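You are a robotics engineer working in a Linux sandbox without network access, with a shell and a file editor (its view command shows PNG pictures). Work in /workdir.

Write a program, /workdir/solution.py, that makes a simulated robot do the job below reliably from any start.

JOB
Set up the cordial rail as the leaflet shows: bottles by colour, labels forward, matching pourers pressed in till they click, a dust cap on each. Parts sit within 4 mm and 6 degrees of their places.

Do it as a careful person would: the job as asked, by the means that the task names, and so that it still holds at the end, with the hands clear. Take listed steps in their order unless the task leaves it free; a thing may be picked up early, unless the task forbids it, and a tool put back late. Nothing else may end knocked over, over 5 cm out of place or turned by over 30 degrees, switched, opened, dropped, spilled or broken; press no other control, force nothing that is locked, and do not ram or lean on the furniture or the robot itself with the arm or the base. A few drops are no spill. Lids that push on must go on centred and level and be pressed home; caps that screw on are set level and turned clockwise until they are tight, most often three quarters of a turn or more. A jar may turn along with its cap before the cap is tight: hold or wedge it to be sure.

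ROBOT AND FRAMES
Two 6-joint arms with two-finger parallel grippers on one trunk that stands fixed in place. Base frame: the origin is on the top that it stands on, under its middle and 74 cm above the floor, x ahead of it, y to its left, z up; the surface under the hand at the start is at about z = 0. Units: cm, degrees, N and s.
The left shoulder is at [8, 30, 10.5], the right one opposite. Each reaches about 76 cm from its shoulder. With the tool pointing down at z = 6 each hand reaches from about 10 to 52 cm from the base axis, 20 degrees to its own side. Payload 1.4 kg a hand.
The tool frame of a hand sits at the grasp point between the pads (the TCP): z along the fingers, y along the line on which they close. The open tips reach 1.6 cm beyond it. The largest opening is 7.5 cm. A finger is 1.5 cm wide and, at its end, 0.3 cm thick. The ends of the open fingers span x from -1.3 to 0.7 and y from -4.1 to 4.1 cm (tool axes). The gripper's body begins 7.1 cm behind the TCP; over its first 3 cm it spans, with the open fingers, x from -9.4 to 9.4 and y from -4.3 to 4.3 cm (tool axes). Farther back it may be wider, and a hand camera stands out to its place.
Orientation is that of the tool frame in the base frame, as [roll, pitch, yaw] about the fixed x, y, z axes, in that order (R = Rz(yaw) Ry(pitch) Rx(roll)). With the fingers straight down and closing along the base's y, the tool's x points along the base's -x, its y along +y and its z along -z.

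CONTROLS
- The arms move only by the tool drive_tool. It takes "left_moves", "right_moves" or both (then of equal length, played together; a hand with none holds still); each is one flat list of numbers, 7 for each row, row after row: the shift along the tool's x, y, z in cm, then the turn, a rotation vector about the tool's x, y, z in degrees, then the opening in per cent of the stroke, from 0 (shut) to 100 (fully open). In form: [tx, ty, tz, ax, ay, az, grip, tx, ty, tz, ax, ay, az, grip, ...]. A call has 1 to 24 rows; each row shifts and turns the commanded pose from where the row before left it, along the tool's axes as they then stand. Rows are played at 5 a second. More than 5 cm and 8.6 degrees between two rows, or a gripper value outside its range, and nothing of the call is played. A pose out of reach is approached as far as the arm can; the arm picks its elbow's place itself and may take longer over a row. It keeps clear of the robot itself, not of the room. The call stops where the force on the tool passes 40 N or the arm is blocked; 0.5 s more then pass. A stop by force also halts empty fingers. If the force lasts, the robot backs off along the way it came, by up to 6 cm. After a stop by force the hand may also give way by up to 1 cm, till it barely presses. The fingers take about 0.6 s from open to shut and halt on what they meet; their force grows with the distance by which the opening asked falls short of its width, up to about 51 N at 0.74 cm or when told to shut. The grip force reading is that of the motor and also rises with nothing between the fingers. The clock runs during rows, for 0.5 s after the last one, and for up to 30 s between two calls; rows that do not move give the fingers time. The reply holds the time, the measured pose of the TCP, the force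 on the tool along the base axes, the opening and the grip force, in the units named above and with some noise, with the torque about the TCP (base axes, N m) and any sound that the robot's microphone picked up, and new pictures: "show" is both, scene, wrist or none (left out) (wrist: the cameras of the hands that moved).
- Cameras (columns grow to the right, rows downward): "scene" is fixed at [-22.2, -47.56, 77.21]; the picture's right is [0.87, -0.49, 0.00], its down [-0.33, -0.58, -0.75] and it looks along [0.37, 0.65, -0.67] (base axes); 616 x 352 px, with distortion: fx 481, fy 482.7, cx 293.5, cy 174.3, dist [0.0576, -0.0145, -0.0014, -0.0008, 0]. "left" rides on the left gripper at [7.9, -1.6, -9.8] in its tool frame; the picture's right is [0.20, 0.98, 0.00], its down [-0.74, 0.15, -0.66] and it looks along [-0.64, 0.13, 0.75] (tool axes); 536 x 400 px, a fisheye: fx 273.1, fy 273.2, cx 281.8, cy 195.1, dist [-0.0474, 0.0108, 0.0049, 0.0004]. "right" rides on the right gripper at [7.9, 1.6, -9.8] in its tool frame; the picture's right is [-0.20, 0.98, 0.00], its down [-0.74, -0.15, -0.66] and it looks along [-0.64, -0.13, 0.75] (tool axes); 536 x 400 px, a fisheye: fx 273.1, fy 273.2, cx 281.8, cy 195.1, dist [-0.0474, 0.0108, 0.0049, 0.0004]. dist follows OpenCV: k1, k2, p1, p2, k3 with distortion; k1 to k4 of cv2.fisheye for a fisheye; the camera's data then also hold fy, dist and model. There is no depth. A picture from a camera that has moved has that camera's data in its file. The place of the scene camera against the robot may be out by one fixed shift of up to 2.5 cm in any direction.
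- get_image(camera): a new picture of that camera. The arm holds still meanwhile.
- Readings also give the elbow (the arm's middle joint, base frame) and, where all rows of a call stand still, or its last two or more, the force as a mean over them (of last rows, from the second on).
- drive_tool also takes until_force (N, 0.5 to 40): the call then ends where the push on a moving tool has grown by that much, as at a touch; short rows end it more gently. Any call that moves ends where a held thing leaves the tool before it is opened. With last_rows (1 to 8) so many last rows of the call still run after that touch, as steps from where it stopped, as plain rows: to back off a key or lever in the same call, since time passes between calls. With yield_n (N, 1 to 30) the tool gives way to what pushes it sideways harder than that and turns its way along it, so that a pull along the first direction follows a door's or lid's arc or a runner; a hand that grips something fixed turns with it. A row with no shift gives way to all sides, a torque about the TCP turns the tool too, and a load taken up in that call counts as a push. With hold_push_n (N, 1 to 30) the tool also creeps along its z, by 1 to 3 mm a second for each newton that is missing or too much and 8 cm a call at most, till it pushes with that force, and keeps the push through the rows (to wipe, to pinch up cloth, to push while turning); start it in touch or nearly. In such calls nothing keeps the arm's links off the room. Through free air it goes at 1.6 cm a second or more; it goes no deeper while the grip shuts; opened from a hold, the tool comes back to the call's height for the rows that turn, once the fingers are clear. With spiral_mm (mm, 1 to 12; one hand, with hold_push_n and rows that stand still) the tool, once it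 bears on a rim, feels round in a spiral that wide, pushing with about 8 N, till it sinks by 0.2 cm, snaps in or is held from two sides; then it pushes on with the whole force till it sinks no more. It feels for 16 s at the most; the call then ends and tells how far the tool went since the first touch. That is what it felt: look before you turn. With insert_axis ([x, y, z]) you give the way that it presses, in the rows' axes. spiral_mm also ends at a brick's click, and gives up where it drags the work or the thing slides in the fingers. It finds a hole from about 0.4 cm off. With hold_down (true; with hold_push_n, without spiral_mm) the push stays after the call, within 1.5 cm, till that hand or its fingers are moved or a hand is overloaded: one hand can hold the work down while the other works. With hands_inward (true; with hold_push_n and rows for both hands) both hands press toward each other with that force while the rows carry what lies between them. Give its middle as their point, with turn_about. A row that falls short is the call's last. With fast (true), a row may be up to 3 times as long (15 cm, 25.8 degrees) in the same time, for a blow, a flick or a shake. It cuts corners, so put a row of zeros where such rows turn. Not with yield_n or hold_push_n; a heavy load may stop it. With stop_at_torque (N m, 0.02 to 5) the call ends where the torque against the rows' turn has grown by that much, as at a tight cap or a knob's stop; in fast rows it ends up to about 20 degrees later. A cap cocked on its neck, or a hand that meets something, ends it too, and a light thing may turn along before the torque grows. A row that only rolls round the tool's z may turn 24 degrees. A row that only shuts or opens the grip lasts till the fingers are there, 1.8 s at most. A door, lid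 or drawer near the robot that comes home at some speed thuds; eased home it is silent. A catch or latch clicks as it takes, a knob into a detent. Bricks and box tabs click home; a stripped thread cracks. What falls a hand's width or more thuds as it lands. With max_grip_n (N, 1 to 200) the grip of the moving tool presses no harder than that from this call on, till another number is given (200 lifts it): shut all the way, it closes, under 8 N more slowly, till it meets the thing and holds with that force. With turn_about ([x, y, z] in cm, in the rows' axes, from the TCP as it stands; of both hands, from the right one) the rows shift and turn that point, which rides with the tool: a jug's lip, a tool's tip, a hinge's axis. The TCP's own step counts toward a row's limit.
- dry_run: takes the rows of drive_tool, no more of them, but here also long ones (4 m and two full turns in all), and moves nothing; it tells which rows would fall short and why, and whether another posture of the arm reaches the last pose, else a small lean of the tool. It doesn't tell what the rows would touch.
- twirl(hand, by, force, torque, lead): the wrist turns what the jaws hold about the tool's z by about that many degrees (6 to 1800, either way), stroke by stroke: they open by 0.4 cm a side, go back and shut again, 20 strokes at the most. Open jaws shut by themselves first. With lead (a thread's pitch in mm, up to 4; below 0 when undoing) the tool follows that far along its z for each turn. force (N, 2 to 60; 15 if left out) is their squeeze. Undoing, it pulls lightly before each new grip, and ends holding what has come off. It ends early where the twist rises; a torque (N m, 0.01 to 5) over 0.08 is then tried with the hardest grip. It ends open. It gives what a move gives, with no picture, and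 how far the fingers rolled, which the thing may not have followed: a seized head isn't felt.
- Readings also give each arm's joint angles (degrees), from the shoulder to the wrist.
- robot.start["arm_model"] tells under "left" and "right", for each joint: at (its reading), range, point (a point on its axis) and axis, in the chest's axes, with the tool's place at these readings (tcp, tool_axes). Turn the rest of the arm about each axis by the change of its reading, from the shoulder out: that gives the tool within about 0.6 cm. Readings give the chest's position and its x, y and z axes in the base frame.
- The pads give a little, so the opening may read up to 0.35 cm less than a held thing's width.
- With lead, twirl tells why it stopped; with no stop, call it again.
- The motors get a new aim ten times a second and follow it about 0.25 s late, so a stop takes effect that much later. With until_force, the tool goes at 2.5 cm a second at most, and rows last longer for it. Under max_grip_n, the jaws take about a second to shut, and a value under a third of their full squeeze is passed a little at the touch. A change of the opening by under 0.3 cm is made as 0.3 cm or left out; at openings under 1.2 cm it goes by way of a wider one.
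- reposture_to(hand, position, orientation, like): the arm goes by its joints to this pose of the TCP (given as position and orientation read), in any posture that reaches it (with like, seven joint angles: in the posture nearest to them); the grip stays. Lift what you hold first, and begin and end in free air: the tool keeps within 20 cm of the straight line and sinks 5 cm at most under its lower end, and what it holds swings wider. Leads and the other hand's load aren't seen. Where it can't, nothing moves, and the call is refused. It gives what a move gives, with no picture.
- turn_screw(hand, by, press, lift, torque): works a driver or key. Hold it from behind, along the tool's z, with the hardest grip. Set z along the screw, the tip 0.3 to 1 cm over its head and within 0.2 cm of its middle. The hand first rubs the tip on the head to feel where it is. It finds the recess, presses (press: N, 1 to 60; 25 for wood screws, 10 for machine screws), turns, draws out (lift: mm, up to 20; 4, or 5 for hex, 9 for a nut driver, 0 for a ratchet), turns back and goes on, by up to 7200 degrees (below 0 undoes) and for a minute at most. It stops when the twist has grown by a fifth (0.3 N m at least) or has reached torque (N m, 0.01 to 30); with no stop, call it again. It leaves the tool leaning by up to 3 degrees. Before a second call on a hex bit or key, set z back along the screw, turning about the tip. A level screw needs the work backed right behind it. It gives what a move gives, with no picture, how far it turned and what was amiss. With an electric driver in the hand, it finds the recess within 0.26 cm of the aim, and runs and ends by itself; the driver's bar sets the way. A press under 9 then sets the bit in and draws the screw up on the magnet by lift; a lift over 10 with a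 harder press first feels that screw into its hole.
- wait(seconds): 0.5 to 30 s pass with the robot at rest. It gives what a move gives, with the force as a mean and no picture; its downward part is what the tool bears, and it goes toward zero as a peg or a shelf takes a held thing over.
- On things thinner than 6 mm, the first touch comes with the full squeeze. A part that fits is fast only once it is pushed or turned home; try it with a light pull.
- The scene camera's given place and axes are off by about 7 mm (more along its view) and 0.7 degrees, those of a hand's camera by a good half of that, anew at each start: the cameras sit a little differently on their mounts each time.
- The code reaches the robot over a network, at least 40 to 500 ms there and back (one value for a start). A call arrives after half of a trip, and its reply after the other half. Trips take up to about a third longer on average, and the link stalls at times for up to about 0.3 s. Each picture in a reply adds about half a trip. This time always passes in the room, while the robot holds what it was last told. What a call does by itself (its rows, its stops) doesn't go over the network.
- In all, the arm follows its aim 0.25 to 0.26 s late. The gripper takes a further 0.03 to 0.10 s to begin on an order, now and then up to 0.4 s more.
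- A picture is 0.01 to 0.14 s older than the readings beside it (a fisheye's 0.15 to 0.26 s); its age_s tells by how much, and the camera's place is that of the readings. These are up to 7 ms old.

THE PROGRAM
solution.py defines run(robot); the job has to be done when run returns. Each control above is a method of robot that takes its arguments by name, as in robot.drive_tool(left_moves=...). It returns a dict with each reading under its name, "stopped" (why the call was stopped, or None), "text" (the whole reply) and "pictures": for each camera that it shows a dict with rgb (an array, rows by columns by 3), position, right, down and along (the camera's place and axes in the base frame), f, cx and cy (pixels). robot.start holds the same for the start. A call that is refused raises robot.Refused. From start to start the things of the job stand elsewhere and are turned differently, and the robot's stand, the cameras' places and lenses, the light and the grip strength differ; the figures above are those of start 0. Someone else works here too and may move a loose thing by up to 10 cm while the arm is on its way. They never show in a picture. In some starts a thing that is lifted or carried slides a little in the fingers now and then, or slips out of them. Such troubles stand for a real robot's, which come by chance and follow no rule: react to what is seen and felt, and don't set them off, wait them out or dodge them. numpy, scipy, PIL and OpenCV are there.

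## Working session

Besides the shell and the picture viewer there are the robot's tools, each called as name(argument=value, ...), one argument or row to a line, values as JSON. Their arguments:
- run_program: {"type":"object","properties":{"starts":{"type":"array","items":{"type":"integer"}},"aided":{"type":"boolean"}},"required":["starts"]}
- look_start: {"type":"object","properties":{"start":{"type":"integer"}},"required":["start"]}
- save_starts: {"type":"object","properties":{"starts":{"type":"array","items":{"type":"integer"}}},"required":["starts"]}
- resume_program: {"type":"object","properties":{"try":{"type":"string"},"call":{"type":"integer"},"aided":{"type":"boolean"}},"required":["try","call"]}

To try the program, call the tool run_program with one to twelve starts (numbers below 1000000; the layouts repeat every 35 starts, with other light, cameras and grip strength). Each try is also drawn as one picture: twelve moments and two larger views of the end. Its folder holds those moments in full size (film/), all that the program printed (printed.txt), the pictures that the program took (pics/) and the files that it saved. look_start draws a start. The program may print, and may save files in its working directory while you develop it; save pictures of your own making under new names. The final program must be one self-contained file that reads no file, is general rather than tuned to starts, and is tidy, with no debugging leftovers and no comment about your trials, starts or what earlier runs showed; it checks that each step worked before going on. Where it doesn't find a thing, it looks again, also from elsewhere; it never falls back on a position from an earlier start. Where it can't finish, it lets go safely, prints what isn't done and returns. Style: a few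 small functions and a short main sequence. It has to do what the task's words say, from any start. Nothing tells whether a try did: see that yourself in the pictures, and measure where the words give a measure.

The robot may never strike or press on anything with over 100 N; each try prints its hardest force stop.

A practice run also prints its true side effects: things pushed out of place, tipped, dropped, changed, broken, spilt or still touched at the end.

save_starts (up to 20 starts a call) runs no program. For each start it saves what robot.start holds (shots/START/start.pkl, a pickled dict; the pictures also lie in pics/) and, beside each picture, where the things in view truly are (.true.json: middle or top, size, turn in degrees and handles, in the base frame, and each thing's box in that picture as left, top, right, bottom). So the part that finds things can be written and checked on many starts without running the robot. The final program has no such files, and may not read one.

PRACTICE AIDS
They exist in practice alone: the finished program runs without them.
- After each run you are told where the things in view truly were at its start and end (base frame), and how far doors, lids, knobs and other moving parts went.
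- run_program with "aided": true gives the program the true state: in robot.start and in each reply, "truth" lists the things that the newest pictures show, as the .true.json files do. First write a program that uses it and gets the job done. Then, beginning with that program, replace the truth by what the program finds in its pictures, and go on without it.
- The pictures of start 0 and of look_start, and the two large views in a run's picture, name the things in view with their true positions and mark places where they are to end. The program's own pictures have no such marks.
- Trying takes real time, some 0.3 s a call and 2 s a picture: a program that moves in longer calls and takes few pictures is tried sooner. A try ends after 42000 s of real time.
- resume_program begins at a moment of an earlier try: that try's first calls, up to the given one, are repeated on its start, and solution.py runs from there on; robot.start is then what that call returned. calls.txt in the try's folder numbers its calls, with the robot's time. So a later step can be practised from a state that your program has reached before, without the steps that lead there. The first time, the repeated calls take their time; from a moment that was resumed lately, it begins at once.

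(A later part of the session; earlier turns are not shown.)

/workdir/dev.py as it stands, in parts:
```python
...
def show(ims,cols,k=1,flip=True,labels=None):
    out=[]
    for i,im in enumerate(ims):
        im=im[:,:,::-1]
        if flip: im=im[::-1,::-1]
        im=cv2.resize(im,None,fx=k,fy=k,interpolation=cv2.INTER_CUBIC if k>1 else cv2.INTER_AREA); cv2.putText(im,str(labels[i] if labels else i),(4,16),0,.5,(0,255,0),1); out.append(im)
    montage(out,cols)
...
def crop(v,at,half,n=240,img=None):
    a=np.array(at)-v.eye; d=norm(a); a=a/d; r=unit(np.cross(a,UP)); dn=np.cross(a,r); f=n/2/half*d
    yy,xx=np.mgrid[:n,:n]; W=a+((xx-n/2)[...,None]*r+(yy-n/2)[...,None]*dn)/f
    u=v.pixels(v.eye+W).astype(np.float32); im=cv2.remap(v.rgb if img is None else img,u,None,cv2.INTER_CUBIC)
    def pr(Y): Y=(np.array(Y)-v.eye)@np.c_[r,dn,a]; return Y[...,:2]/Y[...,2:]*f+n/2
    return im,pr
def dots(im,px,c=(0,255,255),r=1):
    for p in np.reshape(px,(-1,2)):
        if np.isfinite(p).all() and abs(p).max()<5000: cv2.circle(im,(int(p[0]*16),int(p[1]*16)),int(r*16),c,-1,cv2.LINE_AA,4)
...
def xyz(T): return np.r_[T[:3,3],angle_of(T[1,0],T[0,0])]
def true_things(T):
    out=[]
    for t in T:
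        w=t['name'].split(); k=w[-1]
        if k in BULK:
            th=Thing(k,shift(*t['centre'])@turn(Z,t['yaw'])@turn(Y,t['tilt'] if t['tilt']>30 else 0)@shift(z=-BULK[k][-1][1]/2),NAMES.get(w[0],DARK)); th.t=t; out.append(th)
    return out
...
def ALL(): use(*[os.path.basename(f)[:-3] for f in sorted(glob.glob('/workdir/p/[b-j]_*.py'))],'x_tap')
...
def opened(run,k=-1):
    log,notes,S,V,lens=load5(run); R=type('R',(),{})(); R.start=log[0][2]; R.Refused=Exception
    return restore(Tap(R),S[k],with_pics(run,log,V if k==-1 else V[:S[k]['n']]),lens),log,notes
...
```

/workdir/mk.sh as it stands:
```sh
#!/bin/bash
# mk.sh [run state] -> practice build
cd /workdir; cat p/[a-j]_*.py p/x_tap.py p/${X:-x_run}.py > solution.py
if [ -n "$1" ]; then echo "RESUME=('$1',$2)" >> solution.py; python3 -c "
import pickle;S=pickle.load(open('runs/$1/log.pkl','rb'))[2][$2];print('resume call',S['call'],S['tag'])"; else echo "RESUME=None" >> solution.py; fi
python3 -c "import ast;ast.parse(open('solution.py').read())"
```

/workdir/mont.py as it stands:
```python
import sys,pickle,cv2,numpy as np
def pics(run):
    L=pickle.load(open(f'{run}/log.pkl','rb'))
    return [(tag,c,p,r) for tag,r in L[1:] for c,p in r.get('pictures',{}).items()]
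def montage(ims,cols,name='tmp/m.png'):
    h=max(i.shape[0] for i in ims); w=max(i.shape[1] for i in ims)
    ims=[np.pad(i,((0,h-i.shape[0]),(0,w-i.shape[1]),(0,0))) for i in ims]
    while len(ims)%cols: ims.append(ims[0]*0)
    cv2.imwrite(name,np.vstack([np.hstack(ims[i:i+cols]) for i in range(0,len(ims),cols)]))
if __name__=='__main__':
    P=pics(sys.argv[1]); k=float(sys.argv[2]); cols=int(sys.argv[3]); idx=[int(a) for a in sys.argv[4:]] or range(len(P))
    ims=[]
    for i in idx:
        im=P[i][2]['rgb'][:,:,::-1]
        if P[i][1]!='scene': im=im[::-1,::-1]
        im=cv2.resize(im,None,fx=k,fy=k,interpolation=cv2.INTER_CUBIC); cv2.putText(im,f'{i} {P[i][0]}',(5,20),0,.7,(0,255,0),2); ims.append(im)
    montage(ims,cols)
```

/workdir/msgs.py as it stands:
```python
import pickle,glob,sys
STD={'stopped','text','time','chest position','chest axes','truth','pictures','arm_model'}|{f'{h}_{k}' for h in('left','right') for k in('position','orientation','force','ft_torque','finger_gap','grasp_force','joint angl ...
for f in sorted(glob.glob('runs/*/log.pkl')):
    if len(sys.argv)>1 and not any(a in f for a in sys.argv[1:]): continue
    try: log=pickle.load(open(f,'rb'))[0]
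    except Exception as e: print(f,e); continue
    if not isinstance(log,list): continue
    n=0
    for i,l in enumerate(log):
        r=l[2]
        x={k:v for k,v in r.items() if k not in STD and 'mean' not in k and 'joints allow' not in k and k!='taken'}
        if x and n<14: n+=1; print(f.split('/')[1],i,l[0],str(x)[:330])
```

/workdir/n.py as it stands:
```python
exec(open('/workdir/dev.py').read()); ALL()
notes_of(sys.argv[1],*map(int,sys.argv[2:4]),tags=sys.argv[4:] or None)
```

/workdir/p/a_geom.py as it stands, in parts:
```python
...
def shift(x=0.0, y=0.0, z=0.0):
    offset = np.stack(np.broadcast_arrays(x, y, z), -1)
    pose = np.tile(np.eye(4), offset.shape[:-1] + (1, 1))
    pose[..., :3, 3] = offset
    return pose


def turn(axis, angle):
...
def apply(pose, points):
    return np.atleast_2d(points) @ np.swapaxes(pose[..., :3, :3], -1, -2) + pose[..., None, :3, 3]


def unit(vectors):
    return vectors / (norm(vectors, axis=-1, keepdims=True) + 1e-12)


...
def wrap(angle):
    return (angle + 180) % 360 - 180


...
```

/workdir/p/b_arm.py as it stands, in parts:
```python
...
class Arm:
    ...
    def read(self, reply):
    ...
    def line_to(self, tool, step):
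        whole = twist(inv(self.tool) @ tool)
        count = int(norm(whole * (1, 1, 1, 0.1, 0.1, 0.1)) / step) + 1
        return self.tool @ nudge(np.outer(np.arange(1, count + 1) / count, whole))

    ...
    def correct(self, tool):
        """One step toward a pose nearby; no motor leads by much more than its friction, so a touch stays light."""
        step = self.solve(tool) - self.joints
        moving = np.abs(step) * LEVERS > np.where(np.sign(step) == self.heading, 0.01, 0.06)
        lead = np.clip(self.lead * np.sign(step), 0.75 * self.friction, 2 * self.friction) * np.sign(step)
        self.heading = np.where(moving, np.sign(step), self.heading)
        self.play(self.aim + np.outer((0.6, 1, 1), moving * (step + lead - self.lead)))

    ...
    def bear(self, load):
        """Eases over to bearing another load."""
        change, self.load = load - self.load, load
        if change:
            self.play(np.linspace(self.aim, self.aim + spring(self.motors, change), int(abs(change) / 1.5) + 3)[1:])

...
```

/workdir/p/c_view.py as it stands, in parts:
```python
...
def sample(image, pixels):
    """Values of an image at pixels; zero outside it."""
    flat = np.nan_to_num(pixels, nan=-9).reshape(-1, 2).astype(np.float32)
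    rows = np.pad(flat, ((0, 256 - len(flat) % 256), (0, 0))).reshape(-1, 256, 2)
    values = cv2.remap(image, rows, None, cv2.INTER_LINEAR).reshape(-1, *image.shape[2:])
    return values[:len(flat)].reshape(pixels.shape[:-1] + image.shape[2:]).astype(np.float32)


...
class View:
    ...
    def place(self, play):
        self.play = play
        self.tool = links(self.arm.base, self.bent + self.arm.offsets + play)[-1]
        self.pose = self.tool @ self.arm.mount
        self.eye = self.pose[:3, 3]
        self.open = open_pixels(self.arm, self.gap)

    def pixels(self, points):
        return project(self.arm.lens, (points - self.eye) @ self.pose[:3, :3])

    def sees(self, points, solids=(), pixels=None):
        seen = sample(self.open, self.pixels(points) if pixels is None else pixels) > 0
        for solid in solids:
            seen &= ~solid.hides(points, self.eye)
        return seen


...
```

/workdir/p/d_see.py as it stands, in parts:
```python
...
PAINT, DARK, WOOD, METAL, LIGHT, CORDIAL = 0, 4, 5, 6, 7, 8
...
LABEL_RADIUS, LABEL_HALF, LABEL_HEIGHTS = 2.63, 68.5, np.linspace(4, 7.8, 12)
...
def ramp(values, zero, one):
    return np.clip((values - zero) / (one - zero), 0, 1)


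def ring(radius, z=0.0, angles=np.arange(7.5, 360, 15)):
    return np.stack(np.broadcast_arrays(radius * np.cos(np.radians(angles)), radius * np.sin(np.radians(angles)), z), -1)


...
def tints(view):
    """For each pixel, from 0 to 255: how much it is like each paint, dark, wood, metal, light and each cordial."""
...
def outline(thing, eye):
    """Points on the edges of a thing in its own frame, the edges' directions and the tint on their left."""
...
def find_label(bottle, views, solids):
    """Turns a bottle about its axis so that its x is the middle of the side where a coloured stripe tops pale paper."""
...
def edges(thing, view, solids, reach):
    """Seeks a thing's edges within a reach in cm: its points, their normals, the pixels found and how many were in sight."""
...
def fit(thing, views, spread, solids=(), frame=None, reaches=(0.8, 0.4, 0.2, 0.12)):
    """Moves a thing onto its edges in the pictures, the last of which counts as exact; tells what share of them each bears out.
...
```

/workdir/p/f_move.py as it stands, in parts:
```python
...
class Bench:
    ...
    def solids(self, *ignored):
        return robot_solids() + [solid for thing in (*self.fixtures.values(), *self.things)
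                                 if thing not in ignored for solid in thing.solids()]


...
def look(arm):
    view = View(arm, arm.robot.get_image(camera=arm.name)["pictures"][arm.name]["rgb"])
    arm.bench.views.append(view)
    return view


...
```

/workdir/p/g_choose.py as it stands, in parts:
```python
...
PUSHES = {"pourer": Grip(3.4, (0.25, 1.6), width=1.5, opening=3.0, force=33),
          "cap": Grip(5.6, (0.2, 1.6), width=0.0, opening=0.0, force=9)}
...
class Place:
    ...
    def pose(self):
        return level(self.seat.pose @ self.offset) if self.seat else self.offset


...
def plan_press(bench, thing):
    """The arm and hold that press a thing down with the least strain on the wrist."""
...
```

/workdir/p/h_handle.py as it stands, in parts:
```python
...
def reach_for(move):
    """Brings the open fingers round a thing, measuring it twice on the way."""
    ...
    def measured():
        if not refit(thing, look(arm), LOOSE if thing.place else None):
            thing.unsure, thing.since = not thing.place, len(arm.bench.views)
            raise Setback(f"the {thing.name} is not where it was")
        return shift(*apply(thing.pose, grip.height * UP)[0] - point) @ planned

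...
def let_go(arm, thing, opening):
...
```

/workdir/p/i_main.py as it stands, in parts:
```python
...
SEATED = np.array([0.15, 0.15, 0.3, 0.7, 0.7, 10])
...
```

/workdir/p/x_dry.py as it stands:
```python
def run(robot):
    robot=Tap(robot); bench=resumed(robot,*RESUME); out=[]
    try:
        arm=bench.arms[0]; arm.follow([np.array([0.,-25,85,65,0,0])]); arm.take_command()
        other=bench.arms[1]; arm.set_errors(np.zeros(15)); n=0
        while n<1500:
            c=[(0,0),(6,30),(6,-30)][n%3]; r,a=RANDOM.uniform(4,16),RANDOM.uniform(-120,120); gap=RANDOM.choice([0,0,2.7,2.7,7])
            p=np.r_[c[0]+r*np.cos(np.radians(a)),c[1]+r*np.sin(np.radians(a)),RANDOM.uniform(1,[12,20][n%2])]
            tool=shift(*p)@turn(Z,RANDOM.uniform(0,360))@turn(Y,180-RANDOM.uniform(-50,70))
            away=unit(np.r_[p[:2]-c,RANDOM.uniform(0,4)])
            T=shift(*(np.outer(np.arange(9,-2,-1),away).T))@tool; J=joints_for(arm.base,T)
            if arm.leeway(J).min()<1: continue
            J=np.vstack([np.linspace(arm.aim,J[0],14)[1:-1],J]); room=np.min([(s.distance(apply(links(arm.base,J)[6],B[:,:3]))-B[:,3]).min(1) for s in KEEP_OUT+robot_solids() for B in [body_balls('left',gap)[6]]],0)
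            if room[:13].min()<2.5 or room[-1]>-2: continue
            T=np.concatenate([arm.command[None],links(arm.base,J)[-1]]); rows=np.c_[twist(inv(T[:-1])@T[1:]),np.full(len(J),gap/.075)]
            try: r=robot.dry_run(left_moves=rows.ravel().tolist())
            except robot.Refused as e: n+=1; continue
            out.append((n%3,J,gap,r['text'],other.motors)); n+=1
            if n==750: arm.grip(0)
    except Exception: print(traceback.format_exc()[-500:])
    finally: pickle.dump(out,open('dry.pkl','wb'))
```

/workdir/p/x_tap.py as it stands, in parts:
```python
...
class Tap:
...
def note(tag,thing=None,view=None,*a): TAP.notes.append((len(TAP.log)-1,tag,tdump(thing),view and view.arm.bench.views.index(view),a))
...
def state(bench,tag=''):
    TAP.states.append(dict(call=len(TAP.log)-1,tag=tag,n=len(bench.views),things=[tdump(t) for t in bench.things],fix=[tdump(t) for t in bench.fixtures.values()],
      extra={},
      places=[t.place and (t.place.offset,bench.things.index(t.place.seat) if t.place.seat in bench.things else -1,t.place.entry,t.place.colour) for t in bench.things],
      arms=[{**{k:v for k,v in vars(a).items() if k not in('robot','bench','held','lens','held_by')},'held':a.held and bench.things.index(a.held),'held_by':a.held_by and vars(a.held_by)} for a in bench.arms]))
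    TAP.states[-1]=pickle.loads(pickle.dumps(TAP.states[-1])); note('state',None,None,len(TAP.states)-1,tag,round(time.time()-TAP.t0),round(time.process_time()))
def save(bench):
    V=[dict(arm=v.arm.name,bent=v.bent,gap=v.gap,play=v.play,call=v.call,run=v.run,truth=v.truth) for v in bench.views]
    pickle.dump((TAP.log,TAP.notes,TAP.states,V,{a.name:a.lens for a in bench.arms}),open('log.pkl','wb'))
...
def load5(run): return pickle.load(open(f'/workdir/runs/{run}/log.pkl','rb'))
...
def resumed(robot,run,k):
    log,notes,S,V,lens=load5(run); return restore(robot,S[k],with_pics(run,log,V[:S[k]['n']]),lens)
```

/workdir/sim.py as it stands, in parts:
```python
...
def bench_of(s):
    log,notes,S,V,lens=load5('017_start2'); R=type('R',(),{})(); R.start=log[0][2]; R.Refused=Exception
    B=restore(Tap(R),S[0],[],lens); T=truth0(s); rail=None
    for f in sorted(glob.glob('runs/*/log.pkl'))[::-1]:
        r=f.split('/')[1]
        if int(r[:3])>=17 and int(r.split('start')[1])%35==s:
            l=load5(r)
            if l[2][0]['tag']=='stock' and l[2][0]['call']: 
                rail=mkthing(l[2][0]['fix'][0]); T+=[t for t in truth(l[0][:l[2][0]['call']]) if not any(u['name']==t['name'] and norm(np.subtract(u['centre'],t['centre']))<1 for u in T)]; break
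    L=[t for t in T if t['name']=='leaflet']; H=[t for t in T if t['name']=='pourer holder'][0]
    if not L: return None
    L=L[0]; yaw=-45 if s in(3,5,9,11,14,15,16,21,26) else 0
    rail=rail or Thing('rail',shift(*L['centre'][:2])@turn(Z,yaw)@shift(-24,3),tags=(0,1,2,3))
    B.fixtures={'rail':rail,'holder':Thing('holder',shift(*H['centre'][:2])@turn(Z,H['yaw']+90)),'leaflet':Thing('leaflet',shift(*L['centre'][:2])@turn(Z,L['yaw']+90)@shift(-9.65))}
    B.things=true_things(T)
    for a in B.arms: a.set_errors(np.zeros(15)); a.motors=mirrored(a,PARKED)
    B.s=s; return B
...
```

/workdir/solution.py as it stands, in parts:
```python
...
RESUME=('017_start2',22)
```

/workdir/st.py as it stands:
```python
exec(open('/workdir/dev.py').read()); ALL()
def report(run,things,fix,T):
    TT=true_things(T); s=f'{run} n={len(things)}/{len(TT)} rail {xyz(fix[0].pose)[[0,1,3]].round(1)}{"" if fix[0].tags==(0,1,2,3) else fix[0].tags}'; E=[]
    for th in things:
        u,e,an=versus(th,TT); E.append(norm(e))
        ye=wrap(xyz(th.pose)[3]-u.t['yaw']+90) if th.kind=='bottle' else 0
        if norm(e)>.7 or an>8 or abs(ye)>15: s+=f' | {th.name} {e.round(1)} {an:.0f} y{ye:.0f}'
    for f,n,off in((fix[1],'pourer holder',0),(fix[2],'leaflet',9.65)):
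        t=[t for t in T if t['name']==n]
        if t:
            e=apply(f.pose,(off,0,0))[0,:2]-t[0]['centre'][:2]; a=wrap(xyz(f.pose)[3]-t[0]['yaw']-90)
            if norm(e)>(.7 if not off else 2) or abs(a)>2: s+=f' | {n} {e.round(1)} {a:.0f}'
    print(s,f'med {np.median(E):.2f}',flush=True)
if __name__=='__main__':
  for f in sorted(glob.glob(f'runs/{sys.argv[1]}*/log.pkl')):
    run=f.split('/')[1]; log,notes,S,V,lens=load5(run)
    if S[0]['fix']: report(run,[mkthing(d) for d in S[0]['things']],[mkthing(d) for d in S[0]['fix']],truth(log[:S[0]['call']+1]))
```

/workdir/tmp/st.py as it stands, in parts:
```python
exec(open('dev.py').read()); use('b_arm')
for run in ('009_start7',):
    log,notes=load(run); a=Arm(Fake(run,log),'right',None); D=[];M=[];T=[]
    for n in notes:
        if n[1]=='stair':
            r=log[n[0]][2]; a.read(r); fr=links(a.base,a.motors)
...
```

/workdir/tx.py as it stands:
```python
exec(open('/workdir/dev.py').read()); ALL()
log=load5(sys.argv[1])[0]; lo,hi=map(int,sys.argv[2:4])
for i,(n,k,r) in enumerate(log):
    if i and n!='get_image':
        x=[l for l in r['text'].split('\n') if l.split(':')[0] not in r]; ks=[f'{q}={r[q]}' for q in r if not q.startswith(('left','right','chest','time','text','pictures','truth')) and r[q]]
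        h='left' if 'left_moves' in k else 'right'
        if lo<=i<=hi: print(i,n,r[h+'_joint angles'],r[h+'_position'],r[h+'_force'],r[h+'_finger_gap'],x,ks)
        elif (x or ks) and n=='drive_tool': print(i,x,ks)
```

```bash
cd /workdir && python3 n.py 021_start2 0 999 | cut -c1-190; python3 msgs.py 021
```

```text
0 state  0 cap 3 4
3 examine cap v159 1 | true [43.7, -36.0, 2.6] t0 y9 err [-0.17  0.03 -0.18] tilt 0.0
7 examine cap v160 1 | true [43.7, -36.0, 2.6] t0 y9 err [-0.08  0.06 -0.27] tilt 0.0
7 move cap 1.61 right 0 40 True
17 refit cap v164 0.94 0.7574879 | true [43.7, -36.0, 2.6] t0 y9 err [-0.16 -0.08 -0.2 ] tilt 0.0
20 refit cap v165 0.86 0.68155724 | true [43.7, -36.0, 2.6] t0 y9 err [-0.18  0.04 -0.17] tilt 0.0
24 gripped cap 1.56
26 held cap v166 0.60 1.56 | true [43.3, -36.0, 7.7] t0 y10 err [0.   0.06 0.  ] tilt 0.4
30 held cap v167 0.59 1.56 | true [36.2, -7.8, 25.9] t2 y42 err [ 0.32  0.24 -0.04] tilt 0.8
30 refit purple pourer v167 0.80 0.59895426 | true [36.1, -7.7, 18.8] t0 y-144 err [ 0.17  0.15 -0.11] tilt 3.2
33 held cap v168 0.62 1.56 | true [35.8, -7.8, 25.7] t2 y43 err [0.09 0.1  0.22] tilt 0.9
33 refit purple pourer v168 0.83 0.6009586 | true [36.1, -7.7, 18.8] t0 y-144 err [ 0.22  0.16 -0.04] tilt 3.2
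52 held cap v169 0.90 1.75 | true [36.7, -7.4, 21.8] t6 y44 err [-0.11  0.09  0.04] tilt 1.4
52 refit purple pourer v169 0.84 0.5952381 | true [36.4, -7.5, 18.9] t1 y-144 err [ 0.06  0.18 -0.18] tilt 3.2
52 down cap [ 0.13 -0.03  1.32] [ 0.38  1.11  2.    2.63  0.57 -0.38]
53 setback  the right arm fell short
55 state  1 cap 106 20
62 refit cap v170 0.94 0.7104801 | true [36.3, -7.6, 21.8] t4 y44 err [ 0.16 -0.11  0.2 ] tilt 5.0
65 refit cap v171 0.95 0.7412441 | true [36.3, -7.6, 21.8] t4 y44 err [ 0.04 -0.18  0.2 ] tilt 5.4
80 press cap -9 0 [-0.05 -0.1  -0.09] [-0.05  2.21  3.    8.13  0.95 -0.12]
83 refit cap v172 0.94 0.70407236 | true [36.2, -7.8, 21.5] t3 y44 err [ 0.07 -0.06  0.26] tilt 3.4
85 refit cap v173 0.94 0.6968428 | true [36.2, -7.8, 21.5] t3 y44 err [ 0.15 -0.03  0.24] tilt 3.1
94 inspect purple bottle v175 0.49 [ 0.1  -0.13  0.01] 0.93 | true [36.1, -7.7, 8.8] t0 y-90 err [-0.06  0.14 -0.18] tilt 1.0
94 inspect purple pourer v175 0.58 [-0.04 -0.06 -0.84] -1.40 | true [36.1, -7.7, 18.8] t0 y-144 err [-0.13 -0.03  0.03] tilt 0.1
94 inspect cap v175 0.77 [ 0.24 -0.03  0.86] 7.28 | true [36.2, -7.8, 21.5] t3 y44 err [ 0.01  0.03 -0.01] tilt 2.5
94 state  2 cap 168 27
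97 examine cap v176 1 | true [20.3, -21.6, 3.4] t0 y-79 err [-0.2  -0.05  0.09] tilt 0.0
100 examine cap v177 1 | true [20.3, -21.6, 3.4] t0 y-79 err [-0.18 -0.04  0.05] tilt 0.0
100 move cap 1.84 left 0 50 True
113 refit cap v181 0.86 0.599659 | true [20.3, -21.6, 3.4] t0 y-79 err [-0.27 -0.3   0.63] tilt 0.0
117 refit cap v182 0.82 0.6068769 | true [20.3, -21.6, 3.4] t0 y-79 err [-0.37 -0.27  0.7 ] tilt 0.0
122 gripped cap 1.56
124 held cap v183 0.64 1.56 | true [20.3, -21.4, 8.4] t2 y-79 err [-0.13 -0.13  0.82] tilt 1.4
128 held cap v184 0.63 1.56 | true [36.1, 8.8, 25.6] t1 y-65 err [0.29 0.07 0.2 ] tilt 1.7
128 refit yellow pourer v184 0.82 0.616732 | true [36.2, 9.1, 18.8] t0 y-136 err [ 0.19 -0.05  0.02] tilt 1.2
130 held cap v185 0.61 1.56 | true [36.2, 9.2, 25.8] t0 y-64 err [0.2  0.08 0.21] tilt 0.6
130 refit yellow pourer v185 0.78 0.6183006 | true [36.2, 9.1, 18.8] t0 y-136 err [ 0.19 -0.08  0.01] tilt 1.2
153 held cap v186 0.83 1.75 | true [36.3, 9.0, 21.8] t4 y-64 err [ 0.04 -0.07  0.14] tilt 0.7
153 refit yellow pourer v186 0.78 0.6621351 | true [36.2, 9.1, 18.8] t0 y-136 err [-0.06 -0.03  0.14] tilt 1.2
153 down cap [ 0.2  -0.12  1.21] [-0.35 -0.12  1.92  2.13  0.55  0.51]
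155 refit cap v187 0.80 0.6739983 | true [36.3, 9.0, 21.8] t4 y-64 err [ 0.12 -0.11  0.16] tilt 1.7
157 refit cap v188 0.85 0.76898944 | true [36.3, 9.0, 21.8] t4 y-64 err [ 1.01 -0.59 -0.27] tilt 3.4
167 inspect yellow bottle v190 0.66 [ 0.13 -0.16  0.04] -25.41 | true [36.2, 9.1, 8.8] t0 y-89 err [-0.09  0.15 -0.03] tilt 0.8
167 inspect yellow pourer v190 0.78 [-0.02 -0.05 -0.85] -7.26 | true [36.2, 9.1, 18.8] t0 y-136 err [-0.07  0.01  0.17] tilt 0.3
167 inspect cap v190 0.47 [ 0.14 -0.13  0.62] 9.21 | true [36.3, 9.0, 21.8] t4 y-64 err [-0.03 -0.02 -0.41] tilt 2.1
167 state  3 end 299 46
021_start2 53 drive_tool {'right hand out of reach, approached as far as the arm can': "row 1 (row 1: the arm can't take that pose from this posture; short by 0.0 cm and 6.0 degrees)"}
```

```bash
cd /workdir && python3 tx.py 021_start2 44 54 | cut -c1-150; python3 - <<'E'
exec(open('/workdir/dev.py').read()); ALL()
B,log,notes=opened('021_start2'); ims=[]
for vi,at in [(168,(36.1,-7.7,21)),(169,(36.1,-7.7,21)),(170,(36.1,-7.7,21)),(172,(36.1,-7.7,21)),(186,(36.2,9.1,21)),(187,(36.2,9.1,21))]: ims.append(crop(B.views[vi],at,4.5,400)[0][:,66:334])
a=np.hstack(ims); b=np.hstack([B.views[v].rgb[::-1,::-1] for v in (175,189,190)])
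cv2.imwrite('tmp/m.png',np.vstack([a,b])[:,:,::-1])
E
```

```text
44 drive_tool [40.1, -3.0, 0.0, 83.5, 55.0, 96.0, 4.7] [35.54, -6.92, 26.68] [1.3, 1.2, 1.3] 1.75 [] []
45 drive_tool [40.1, -3.2, 0.0, 84.1, 54.5, 96.0, 4.7] [35.53, -6.9, 26.52] [1.9, 2.4, 1.8] 1.75 [] []
46 drive_tool [40.2, -3.7, 0.0, 85.9, 53.3, 95.9, 4.8] [35.48, -6.9, 25.99] [1.8, 1.5, 2.3] 1.75 [] []
47 drive_tool [40.2, -3.9, 0.0, 86.5, 52.8, 95.9, 4.8] [35.49, -6.87, 25.78] [1.8, 0.2, 2.1] 1.75 [] []
48 drive_tool [40.2, -4.3, 0.0, 87.6, 51.9, 95.9, 4.8] [35.46, -6.87, 25.52] [2.2, 1.3, 1.8] 1.75 [] []
49 drive_tool [40.1, -4.9, 0.0, 88.6, 50.8, 95.9, 4.7] [35.54, -6.91, 25.5] [0.1, 0.8, 3.5] 1.75 [] []
50 drive_tool [40.2, -4.9, 0.0, 89.8, 48.0, 96.1, 4.7] [36.09, -6.45, 25.46] [0.4, 0.0, 4.9] 1.75 [] []
51 drive_tool [40.2, -4.9, 0.0, 90.0, 48.1, 96.0, 4.7] [36.04, -6.46, 25.33] [0.9, 0.2, 6.7] 1.75 [] []
53 drive_tool [40.0, -4.9, 0.0, 89.8, 48.0, 96.2, 4.6] [36.19, -6.55, 25.45] [-0.3, 0.5, -0.1] 3.53 [] []
54 drive_tool [42.2, -12.3, 0.0, 92.5, 52.8, 97.8, 6.3] [32.39, -8.46, 26.81] [-0.3, -0.3, -1.3] 3.53 [] []
```

View /workdir/tmp/m.png

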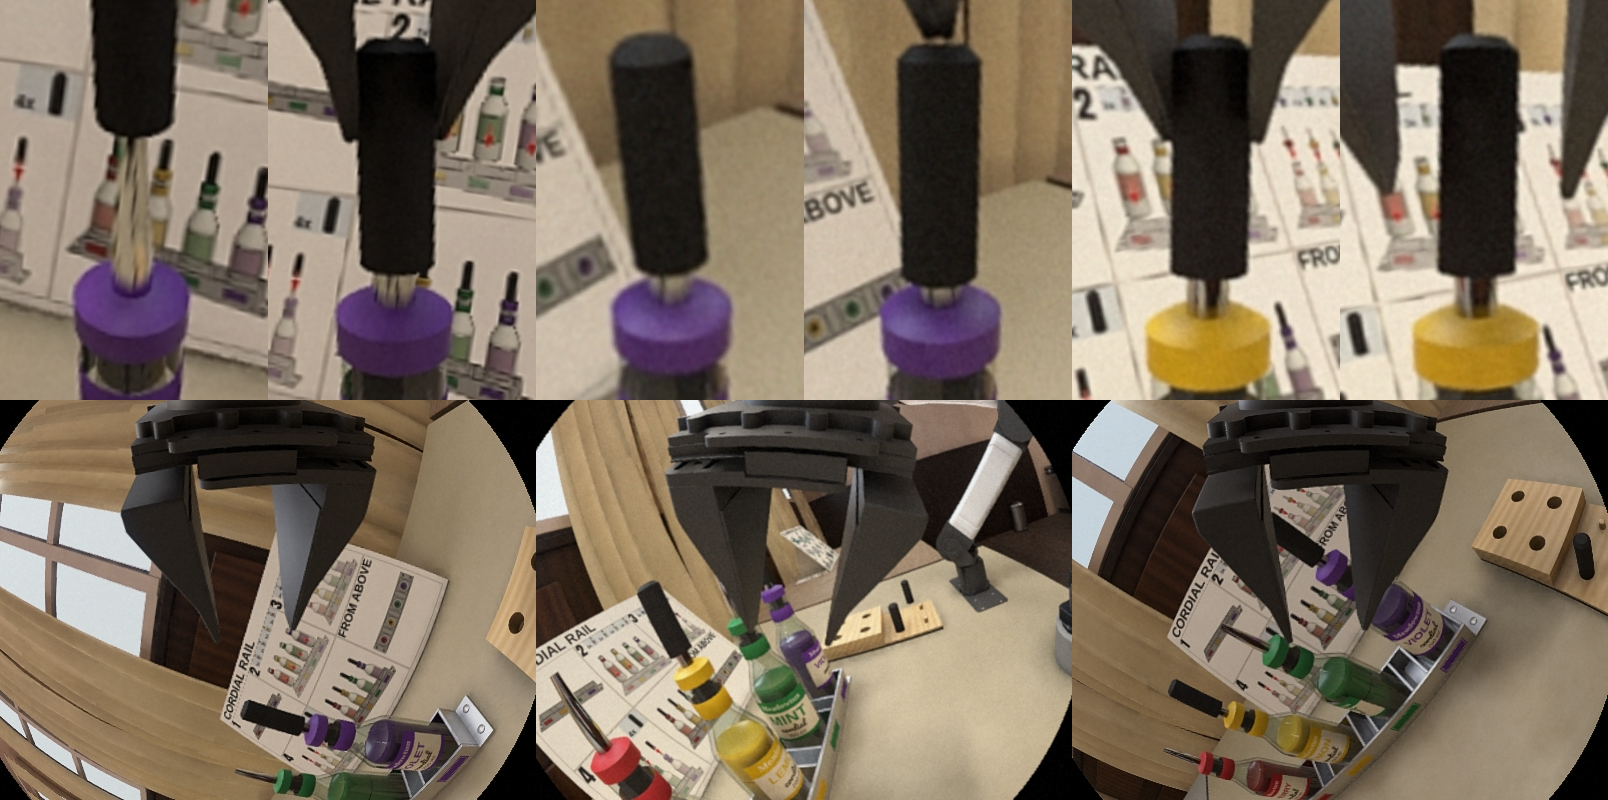

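```bash
cd /workdir && head -3 runs/021_start2/calls.txt | cut -c1-200; tail -2 runs/021_start2/calls.txt | cut -c1-200; python3 - <<'E'
exec(open('/workdir/dev.py').read()); ALL()
log=load5('021_start2')[0]
for i in (50,51,53): print(log[i][1], log[i][2]['right_orientation'])
print(log[53][2]['text'][-700:])
E
cat > p/x_caps.py <<'E'
def run(robot):
    robot=Tap(robot); bench=resumed(robot,*RESUME)
    try:
        for thing in [t for t in bench.things if t.kind=='cap' and t.place][::-1]:
            PUSHES['cap'].force=24; move=plan_press(bench,thing); arm=move.arm; reach_for(move)
            for step in arm.line_to(shift(z=-0.5) @ arm.tool, 0.3): arm.correct(step)
            start=arm.tool
            for force in (2,4,6,8,10,13,16,20,24):
                arm.bear(-force); note('press',thing,look(arm),force,arm.clicks,(arm.tool-start)[:3,3],TAP.log[-2][2][arm.name+'_force'])
            let_go(arm,thing,0)
    except Exception: print(traceback.format_exc()[-600:])
    finally: state(bench,'end'); save(bench)
E
X=x_caps ./mk.sh 021_start2 3
```

```text
1 3.9 s drive_tool
2 9.4 s drive_tool
3 10.3 s reposture_to
876 1505.2 s reposture_to
877 1505.4 s get_image
{'right_moves': [0.54, 0.06, 0.78, 0.15, 1.25, -0.18, 0.0, 0.36, 0.04, 0.52, 0.1, 0.83, -0.13, 0.0, -0.0, 0.0, 0.0, -0.0, -0.0, 0.0, 0.0]} [-179.0, 47.5, -146.8]
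{'right_moves': [0.74, -0.04, 0.13, 0.12, 1.56, -0.18, 0.0, 0.49, -0.02, 0.09, 0.07, 1.04, -0.12, 0.0, -0.0, -0.0, -0.0, 0.0, -0.0, 0.0, 0.0]} [-179.0, 47.2, -146.7]
{'right_moves': [-0.0, -0.0, -0.0, 0.0, -0.0, 0.0, 48.0, -0.0, -0.0, -0.0, 0.0, -0.0, 0.0, 48.0, -0.0, -0.0, -0.0, 0.0, -0.0, 0.0, 48.0, -0.0, -0.0, -0.0, 0.0, -0.0, 0.0, 48.0], 'max_grip_n': 10} [-178.8, 47.4, -146.7]
.8, -1.7, 92.5, -0.7]
left_elbow: [-8.99, 19.59, 27.41]
right_position: [36.19, -6.55, 25.45]
right_orientation: [-178.8, 47.4, -146.7]
right_force: [-0.3, 0.5, -0.1]
right_mean force: [0.07, -0.18, 0.46]
right_ft_torque: [0.04, 0.0, -0.02]
right_finger_gap: 3.53
right_grasp_force: 0.2
right_joint angles: [40.0, -4.9, 0.0, 89.8, 48.0, 96.2, 4.6]
right_elbow: [5.81, -30.22, 36.81]
right hand out of reach, approached as far as the arm can: row 1 (row 1: the arm can't take that pose from this posture; short by 0.0 cm and 6.0 degrees)
right joints allow a turn about the tool's z of: [110.0, -120.0]
chest position: [0.0, 0.01, 10.51]
chest axes: [[1.0, 0.0, 0.0], [0.0, 1.0, 0.0], [0.0, 0.0, 1.0]]
resume call 167 end
```

```bash
cd /workdir && python3 - <<'E'
exec(open('/workdir/dev.py').read()); ALL()
for run in ('021_start2','017_start2'):
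  log=load5(run)[0]; last={}; n=0
  for i,(nm,k,r) in enumerate(log):
    if nm!='drive_tool': continue
    h='left' if 'left_moves' in k else 'right'; g=k[h+'_moves'][6]
    if h in last and (last[h][0]==0)!=(g==0) and n<16: n+=1; print(run,i,last[h][0],g,last[h][1][h+'_force'],r[h+'_force'],np.subtract(r[h+'_position'],last[h][1][h+'_position']))
    last[h]=(g,r)
E
```

```text
021_start2 24 48.0 0.0 [-2.8, -0.4, -0.5] [-1.7, -0.1, -0.2] [ 0.29 -0.04  0.16]
021_start2 53 0.0 48.0 [0.9, 0.2, 6.7] [-0.3, 0.5, -0.1] [ 0.15 -0.09  0.12]
021_start2 101 0.0 48.0 [1.6, 0.1, -1.7] [1.0, -0.9, -2.0] [ 0.01 -0.02 -0.02]
021_start2 122 48.0 0.0 [-1.0, 3.7, -1.4] [-1.1, 2.6, 0.3] [ 0.11 -0.03 -0.01]
021_start2 154 0.0 48.0 [1.0, 0.0, 5.0] [0.5, -0.4, 1.2] [-0.61  0.45 -1.07]
017_start2 87 93.3 0.0 [-0.8, 0.4, 10.7] [-0.2, 1.4, 8.6] [-0.37  0.17 -0.06]
017_start2 115 0.0 93.3 [-0.1, -0.2, 2.9] [-1.1, -0.1, 3.0] [ 0.04 -0.2   0.08]
017_start2 135 93.3 0.0 [-1.0, -0.7, 9.8] [-1.7, -0.7, 7.9] [0.09 0.   0.01]
017_start2 170 0.0 93.3 [1.5, -1.4, 0.1] [-1.0, 0.3, 2.2] [0.02 0.02 0.04]
017_start2 192 93.3 0.0 [-0.4, -4.0, -0.2] [-0.5, -0.2, 0.7] [0.1  0.16 0.27]
017_start2 261 0.0 93.3 [-1.6, 0.4, 1.1] [0.0, 1.3, 1.8] [ 0.3  -0.15  0.12]
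017_start2 282 93.3 0.0 [-3.1, -1.7, 1.7] [-2.4, -1.9, 3.3] [0.02 0.05 0.03]
017_start2 307 0.0 93.3 [-0.8, -2.4, -0.2] [0.8, -0.3, 0.5] [ 0.21  0.59 -0.01]
017_start2 325 34.7 0.0 [0.7, -3.6, 0.9] [0.6, -1.1, -1.3] [ 0.12 -0.24  0.23]
017_start2 351 0.0 34.7 [2.6, -1.9, 0.7] [1.8, -1.4, 1.3] [-0.01 -0.03 -0.01]
017_start2 401 34.7 0.0 [0.7, -1.3, 1.0] [0.6, 0.2, 2.4] [ 0.   -0.03 -0.02]
017_start2 422 0.0 34.7 [1.7, -1.1, -0.4] [2.6, 0.1, -0.3] [ 0.01 -0.01  0.  ]
017_start2 437 34.7 0.0 [0.3, -1.4, 1.0] [-1.6, -0.4, 2.8] [0.05 0.01 0.04]
017_start2 461 0.0 34.7 [1.7, 3.0, 2.3] [1.0, 2.1, 1.9] [ 0.   -0.01  0.03]
017_start2 518 34.7 0.0 [3.0, -1.4, 0.8] [2.9, -0.2, 0.4] [0.01 0.15 0.11]
017_start2 588 0.0 34.7 [-0.7, 0.7, 0.1] [-0.8, -0.3, 1.2] [-0.01  0.   -0.02]
```

resume_program(
  try="021_start2",
  call=877,
  aided=true,
)

```text
start 2: the program ran to its end; ended at 1616 s after 80 calls; force stops 0; side effects: none; picture: runs/022_start2/film.png
truly, at the start (base frame, cm): cherry cordial bottle middle [47.6, 41.9, 8.3], turned 17.0 degrees; black dust cap middle [23.9, -22.4, 3.4], turned -92.0 degrees; lemon cordial bottle middle [22.6, 11.3, 8.3], turned -112.0 degrees; black dust cap middle [43.7, -36.0, 2.6], turned 9.0 degrees; mint cordial bottle middle [19.7, 35.7, 8.3], turned -81.0 degrees; black dust cap middle [20.3, -21.8, 3.4], turned -80.0 degrees; violet cordial bottle middle [34.2, 34.7, 8.3], turned 32.0 degrees; black dust cap middle [20.3, -35.1, 2.6], turned 85.0 degrees; red pourer middle [29.9, -22.6, 4.8], turned -92.0 degrees; yellow pourer middle [36.1, -16.6, 1.5], turned -135.0 degrees; green pourer middle [32.7, -33.6, 1.5], turned -12.0 degrees; purple pourer middle [42.1, -26.8, 1.5], turned -18.0 degrees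; pourer holder middle [27.3, -25.5, 1.5], turned -92.0 degrees; leaflet middle [60.1, -1.5, 13.3], turned -84.0 degrees
truly, at the end (base frame, cm): cherry cordial bottle middle [35.9, 17.8, 8.8], turned -89.0 degrees; lemon cordial bottle middle [36.2, 9.1, 8.8], turned -89.0 degrees; black dust cap middle [36.1, -7.7, 20.8], turned 38.0 degrees; mint cordial bottle middle [36.2, 0.8, 8.8], turned -159.0 degrees; black dust cap middle [36.2, 9.1, 20.8], turned -65.0 degrees; violet cordial bottle middle [36.1, -7.8, 8.8], turned -93.0 degrees; black dust cap middle [20.3, -35.1, 2.6], turned 85.0 degrees; red pourer middle [35.9, 17.8, 18.8], turned -48.0 degrees; yellow pourer middle [36.2, 9.1, 18.8], turned -136.0 degrees; green pourer middle [36.2, 0.8, 18.8], turned -135.0 degrees; purple pourer middle [36.1, -7.8, 18.8], turned -148.0 degrees; pourer holder middle [27.3, -25.3, 1.5], turned -92.0 degrees; leaflet middle [60.1, -1.5, 13.3], turned -84.0 degrees
```

```bash
cd /workdir && python3 n.py 022_start2 0 999 | cut -c1-150; python3 msgs.py 022
```

```text
7 refit cap v191 0.78 0.76550245 | true [36.3, 9.0, 21.8] t4 y-64 err [ 0.76 -0.04 -0.41] tilt 3.3
13 refit cap v192 0.88 0.75409836 | true [36.3, 9.0, 21.8] t4 y-64 err [ 0.22 -0.1   0.07] tilt 3.4
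23 press cap v193 2 0 [0.01 0.02 0.02] [0.4, -0.8, 5.3] | true [36.6, 8.8, 21.8] t5 y-64 err [-0.08  0.1   0.07] tilt 3.4
25 press cap v194 4 0 [-0.05  0.11 -0.25] [0.1, -0.1, 5.8] | true [36.7, 8.9, 21.6] t5 y-63 err [-0.18 -0.    0.27] tilt 3.4
27 press cap v195 6 0 [-0.14  0.2  -0.32] [0.1, 0.7, 6.8] | true [36.6, 8.9, 21.5] t5 y-63 err [-0.08 -0.    0.37] tilt 3.4
29 press cap v196 8 0 [-0.11  0.2  -0.29] [-0.2, 0.1, 8.6] | true [36.6, 8.9, 21.5] t5 y-63 err [-0.08 -0.    0.37] tilt 3.4
31 press cap v197 10 0 [-0.    0.12 -0.2 ] [-0.4, 0.8, 10.2] | true [36.6, 8.9, 21.5] t5 y-63 err [-0.08 -0.    0.37] tilt 3.4
33 press cap v198 13 0 [-0.14  0.27 -0.62] [-1.8, 0.4, 10.8] | true [36.4, 9.1, 21.0] t4 y-64 err [ 0.12 -0.2   0.87] tilt 3.4
35 press cap v199 16 0 [-0.25  0.28 -0.6 ] [-0.8, -0.2, 13.9] | true [36.3, 9.1, 20.9] t3 y-64 err [ 0.22 -0.2   0.97] tilt 3.4
37 press cap v200 20 0 [-0.38  0.36 -0.38] [-2.2, -0.1, 18.4] | true [36.3, 9.1, 20.8] t2 y-64 err [ 0.22 -0.2   1.07] tilt 3.4
39 press cap v201 24 0 [-0.48  0.5  -0.86] [-1.9, 1.2, 20.9] | true [36.2, 9.1, 20.8] t0 y-65 err [ 0.32 -0.2   1.07] tilt 3.4
42 refit cap v202 0.87 0.74569625 | true [36.2, 9.1, 20.8] t0 y-65 err [0.38 0.06 0.1 ] tilt 2.0
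44 refit cap v203 0.75 0.71686274 | true [36.2, 9.1, 20.8] t0 y-65 err [ 0.63  0.05 -0.49] tilt 2.0
48 refit cap v204 0.85 0.70639384 | true [36.2, -7.8, 21.5] t3 y44 err [ 0.27 -0.14  0.22] tilt 3.2
51 refit cap v205 0.94 0.7826087 | true [36.2, -7.8, 21.5] t3 y44 err [ 0.11 -0.11  0.23] tilt 2.7
59 press cap v206 2 0 [ 0.02 -0.04  0.02] [1.6, -1.9, 4.2] | true [36.2, -7.8, 21.5] t3 y44 err [ 0.11 -0.11  0.23] tilt 2.7
61 press cap v207 4 0 [ 0.04 -0.04  0.06] [0.2, 0.8, 3.3] | true [36.2, -7.8, 21.5] t3 y44 err [ 0.11 -0.11  0.23] tilt 2.7
63 press cap v208 6 0 [0.05 0.   0.1 ] [1.7, -1.8, 8.8] | true [36.2, -7.8, 21.5] t3 y44 err [ 0.11 -0.11  0.23] tilt 2.7
65 press cap v209 8 0 [ 0.08 -0.04  0.15] [0.7, -1.5, 8.7] | true [36.2, -7.8, 21.5] t3 y44 err [ 0.11 -0.11  0.23] tilt 2.7
67 press cap v210 10 0 [ 0.21 -0.18  0.17] [0.3, -1.7, 9.6] | true [36.2, -7.9, 21.5] t4 y44 err [ 0.11 -0.01  0.23] tilt 2.7
69 press cap v211 13 0 [ 0.22 -0.24  0.17] [1.7, -1.3, 12.7] | true [36.2, -7.9, 21.5] t4 y44 err [ 0.11 -0.01  0.23] tilt 2.7
71 press cap v212 16 0 [ 0.23 -0.37  0.15] [0.9, -0.5, 12.6] | true [36.2, -7.8, 21.2] t5 y43 err [ 0.11 -0.11  0.53] tilt 2.7
73 press cap v213 20 0 [-0.04 -0.35  0.25] [-0.4, 0.5, 15.4] | true [36.2, -7.8, 20.9] t5 y43 err [ 0.11 -0.11  0.83] tilt 2.7
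75 press cap v214 24 0 [-0.16 -0.43  0.02] [0.2, 0.4, 19.1] | true [36.1, -7.7, 20.8] t2 y42 err [ 0.21 -0.21  0.93] tilt 2.7
78 refit cap v215 0.92 0.765625 | true [36.1, -7.5, 20.8] t1 y41 err [0.16 0.03 0.35] tilt 1.9
80 refit cap v216 0.81 0.7642836 | true [36.1, -7.7, 20.8] t1 y38 err [ 0.72 -0.07 -0.02] tilt 4.2
80 state  0 end 106 7
```

```bash
cd /workdir
cat > tmp/a.py <<'E'
exec(open('/workdir/dev.py').read()); ALL()
B,log,notes=opened('021_start2'); ims=[]
for vi,c in [(189,1),(190,1),(174,3),(175,3),(190,0),(189,2)]:
    v=B.views[vi]; b=[t for t in B.things if t.kind=='bottle' and t.colour==c][0]
    u=[t for t in true_things(v.truth) if t.name==b.name][0]; b=replace(b,pose=shift(*b.pose[:3,3])@turn(Z,u.t['yaw']-90)); S=[]
    sh=fit(b,[v],(.5,.5,.5,.1,.1,.01),S); at=apply(b.pose,(0,0,7))[0]
    im,pr=crop(v,at,5,260); P,N,px,n=edges(b,v,S,.3); dots(im,pr(apply(b.pose,outline(b,v.eye)[0])),r=.6)
    im2=crop(v,at,5,260,np.repeat(tints(v)[...,CORDIAL+c,None],3,2))[0]; ims.append(np.vstack([im,im2]))
    y0=xyz(b.pose)[3]; find_label(b,[v],S); y1=xyz(b.pose)[3]; fit(b,[v],SEATED,S); print(vi,c,sh,wrap(y1-y0),wrap(xyz(b.pose)[3]-y0))
show(ims,6,flip=False)
E
OMP_NUM_THREADS=1 python3 tmp/a.py
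```

```text
189 1 [0.77] -5.999987695814411 -1.1776933250304182
190 1 [0.73] 2.9999966819119663 -0.18723255614588652
174 3 [0.66] -3.000000821563958 -0.03985565276241232
175 3 [0.76] 2.9999973679690015 1.6843863568680888
190 0 [0.74] 2.9999982422964706 1.3550059376475758
189 2 [0.65] 6.000000966426029 5.992971941553719
```

View /workdir/tmp/m.png

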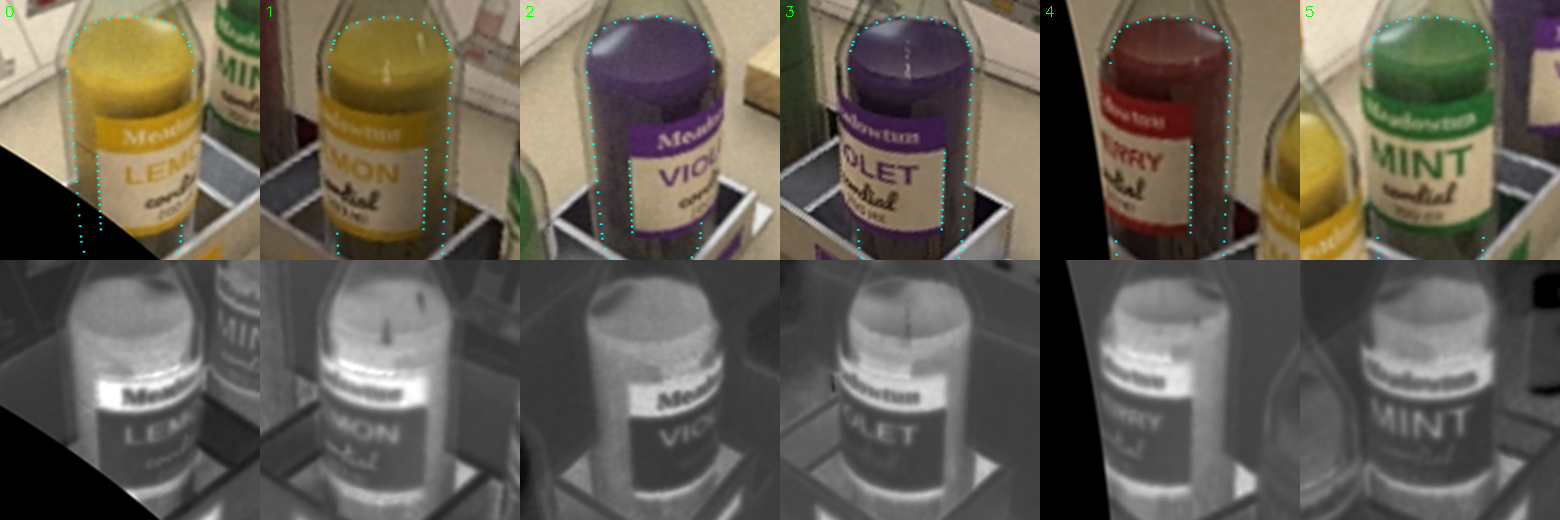

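```bash
cd /workdir && cat > tmp/a.py <<'E'
exec(open('/workdir/dev.py').read()); ALL()
B,log,notes=opened('021_start2'); ims=[]
b0=[t for t in B.things if t.kind=='bottle' and t.colour==1][0]; S=B.solids(b0); print(xyz(b0.place.pose),xyz(B.fixtures['rail'].pose))
for vs in ([189],[190],[189,190]):
    V=[B.views[i] for i in vs]; b=replace(b0,pose=b0.place.pose)
    if len(vs)==1:
        view=V[0]; angles=np.arange(-120,121,6); points = apply(b.pose, ring(LABEL_RADIUS, np.r_[8.5, 8.9, 9.3, LABEL_HEIGHTS][:, None], angles)); sight = view.eye - points[0]
        square = ramp((unit(sight @ b.pose[:3, :2]) * ring(1, 0, angles)[:, :2]).sum(-1), 0.4, 0.7); coloured = sample(tints(view), view.pixels(points))[..., CORDIAL + 1]
        print((square*view.sees(points[[0, 10]], S).all(0)*9).astype(int)); print((coloured[:3].max(0) - np.median(coloured[3:], 0)).astype(int))
    find_label(b,V,S); y1=xyz(b.pose); sh=fit(b,V,SEATED,S); print(vs,y1,xyz(b.pose),sh)
E
OMP_NUM_THREADS=1 python3 tmp/a.py
```

```text
[  35.98    9.41    0.48 -179.83] [35.99  5.16 -0.02  0.17]
[0 0 0 0 1 4 7 9 9 9 9 9 9 9 9 9 9 9 9 9 8 5 2 0 0 0 0 0 0 0 0 0 0 0 0 0 0 0 0 0 0]
[  5   7  21  41  43  44  51  72  84  95 160 186 185 137 136 132 106 120 112  99  88  81  64  63  93  89  80  77  76  98  60   2   5  42  26  14  -5 -12 -36 -32 -27]
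[189] [ 35.98   9.41   0.48 150.17] [ 36.     9.06   0.7  152.22] [0.75]
[0 0 0 0 0 0 0 0 0 0 0 0 0 0 0 0 0 1 4 6 9 9 9 9 9 9 9 9 9 9 9 9 9 9 8 5 2 0 0 0 0]
[-28 -23 -15   4  26  16  -8   6  16   5   1  -1   2  -6  -1  -2   4  26  52  55  49  69  83 111 122 111 134 153 160 163 170 168 134  53  19  14   8   3   6   5   4]
[190] [  35.98    9.41    0.48 -167.83] [  36.14    9.44    0.54 -178.47] [0.84]
[189, 190] [ 35.98   9.41   0.48 162.17] [ 36.06   9.36   0.52 154.76] [0.61 0.7 ]
```

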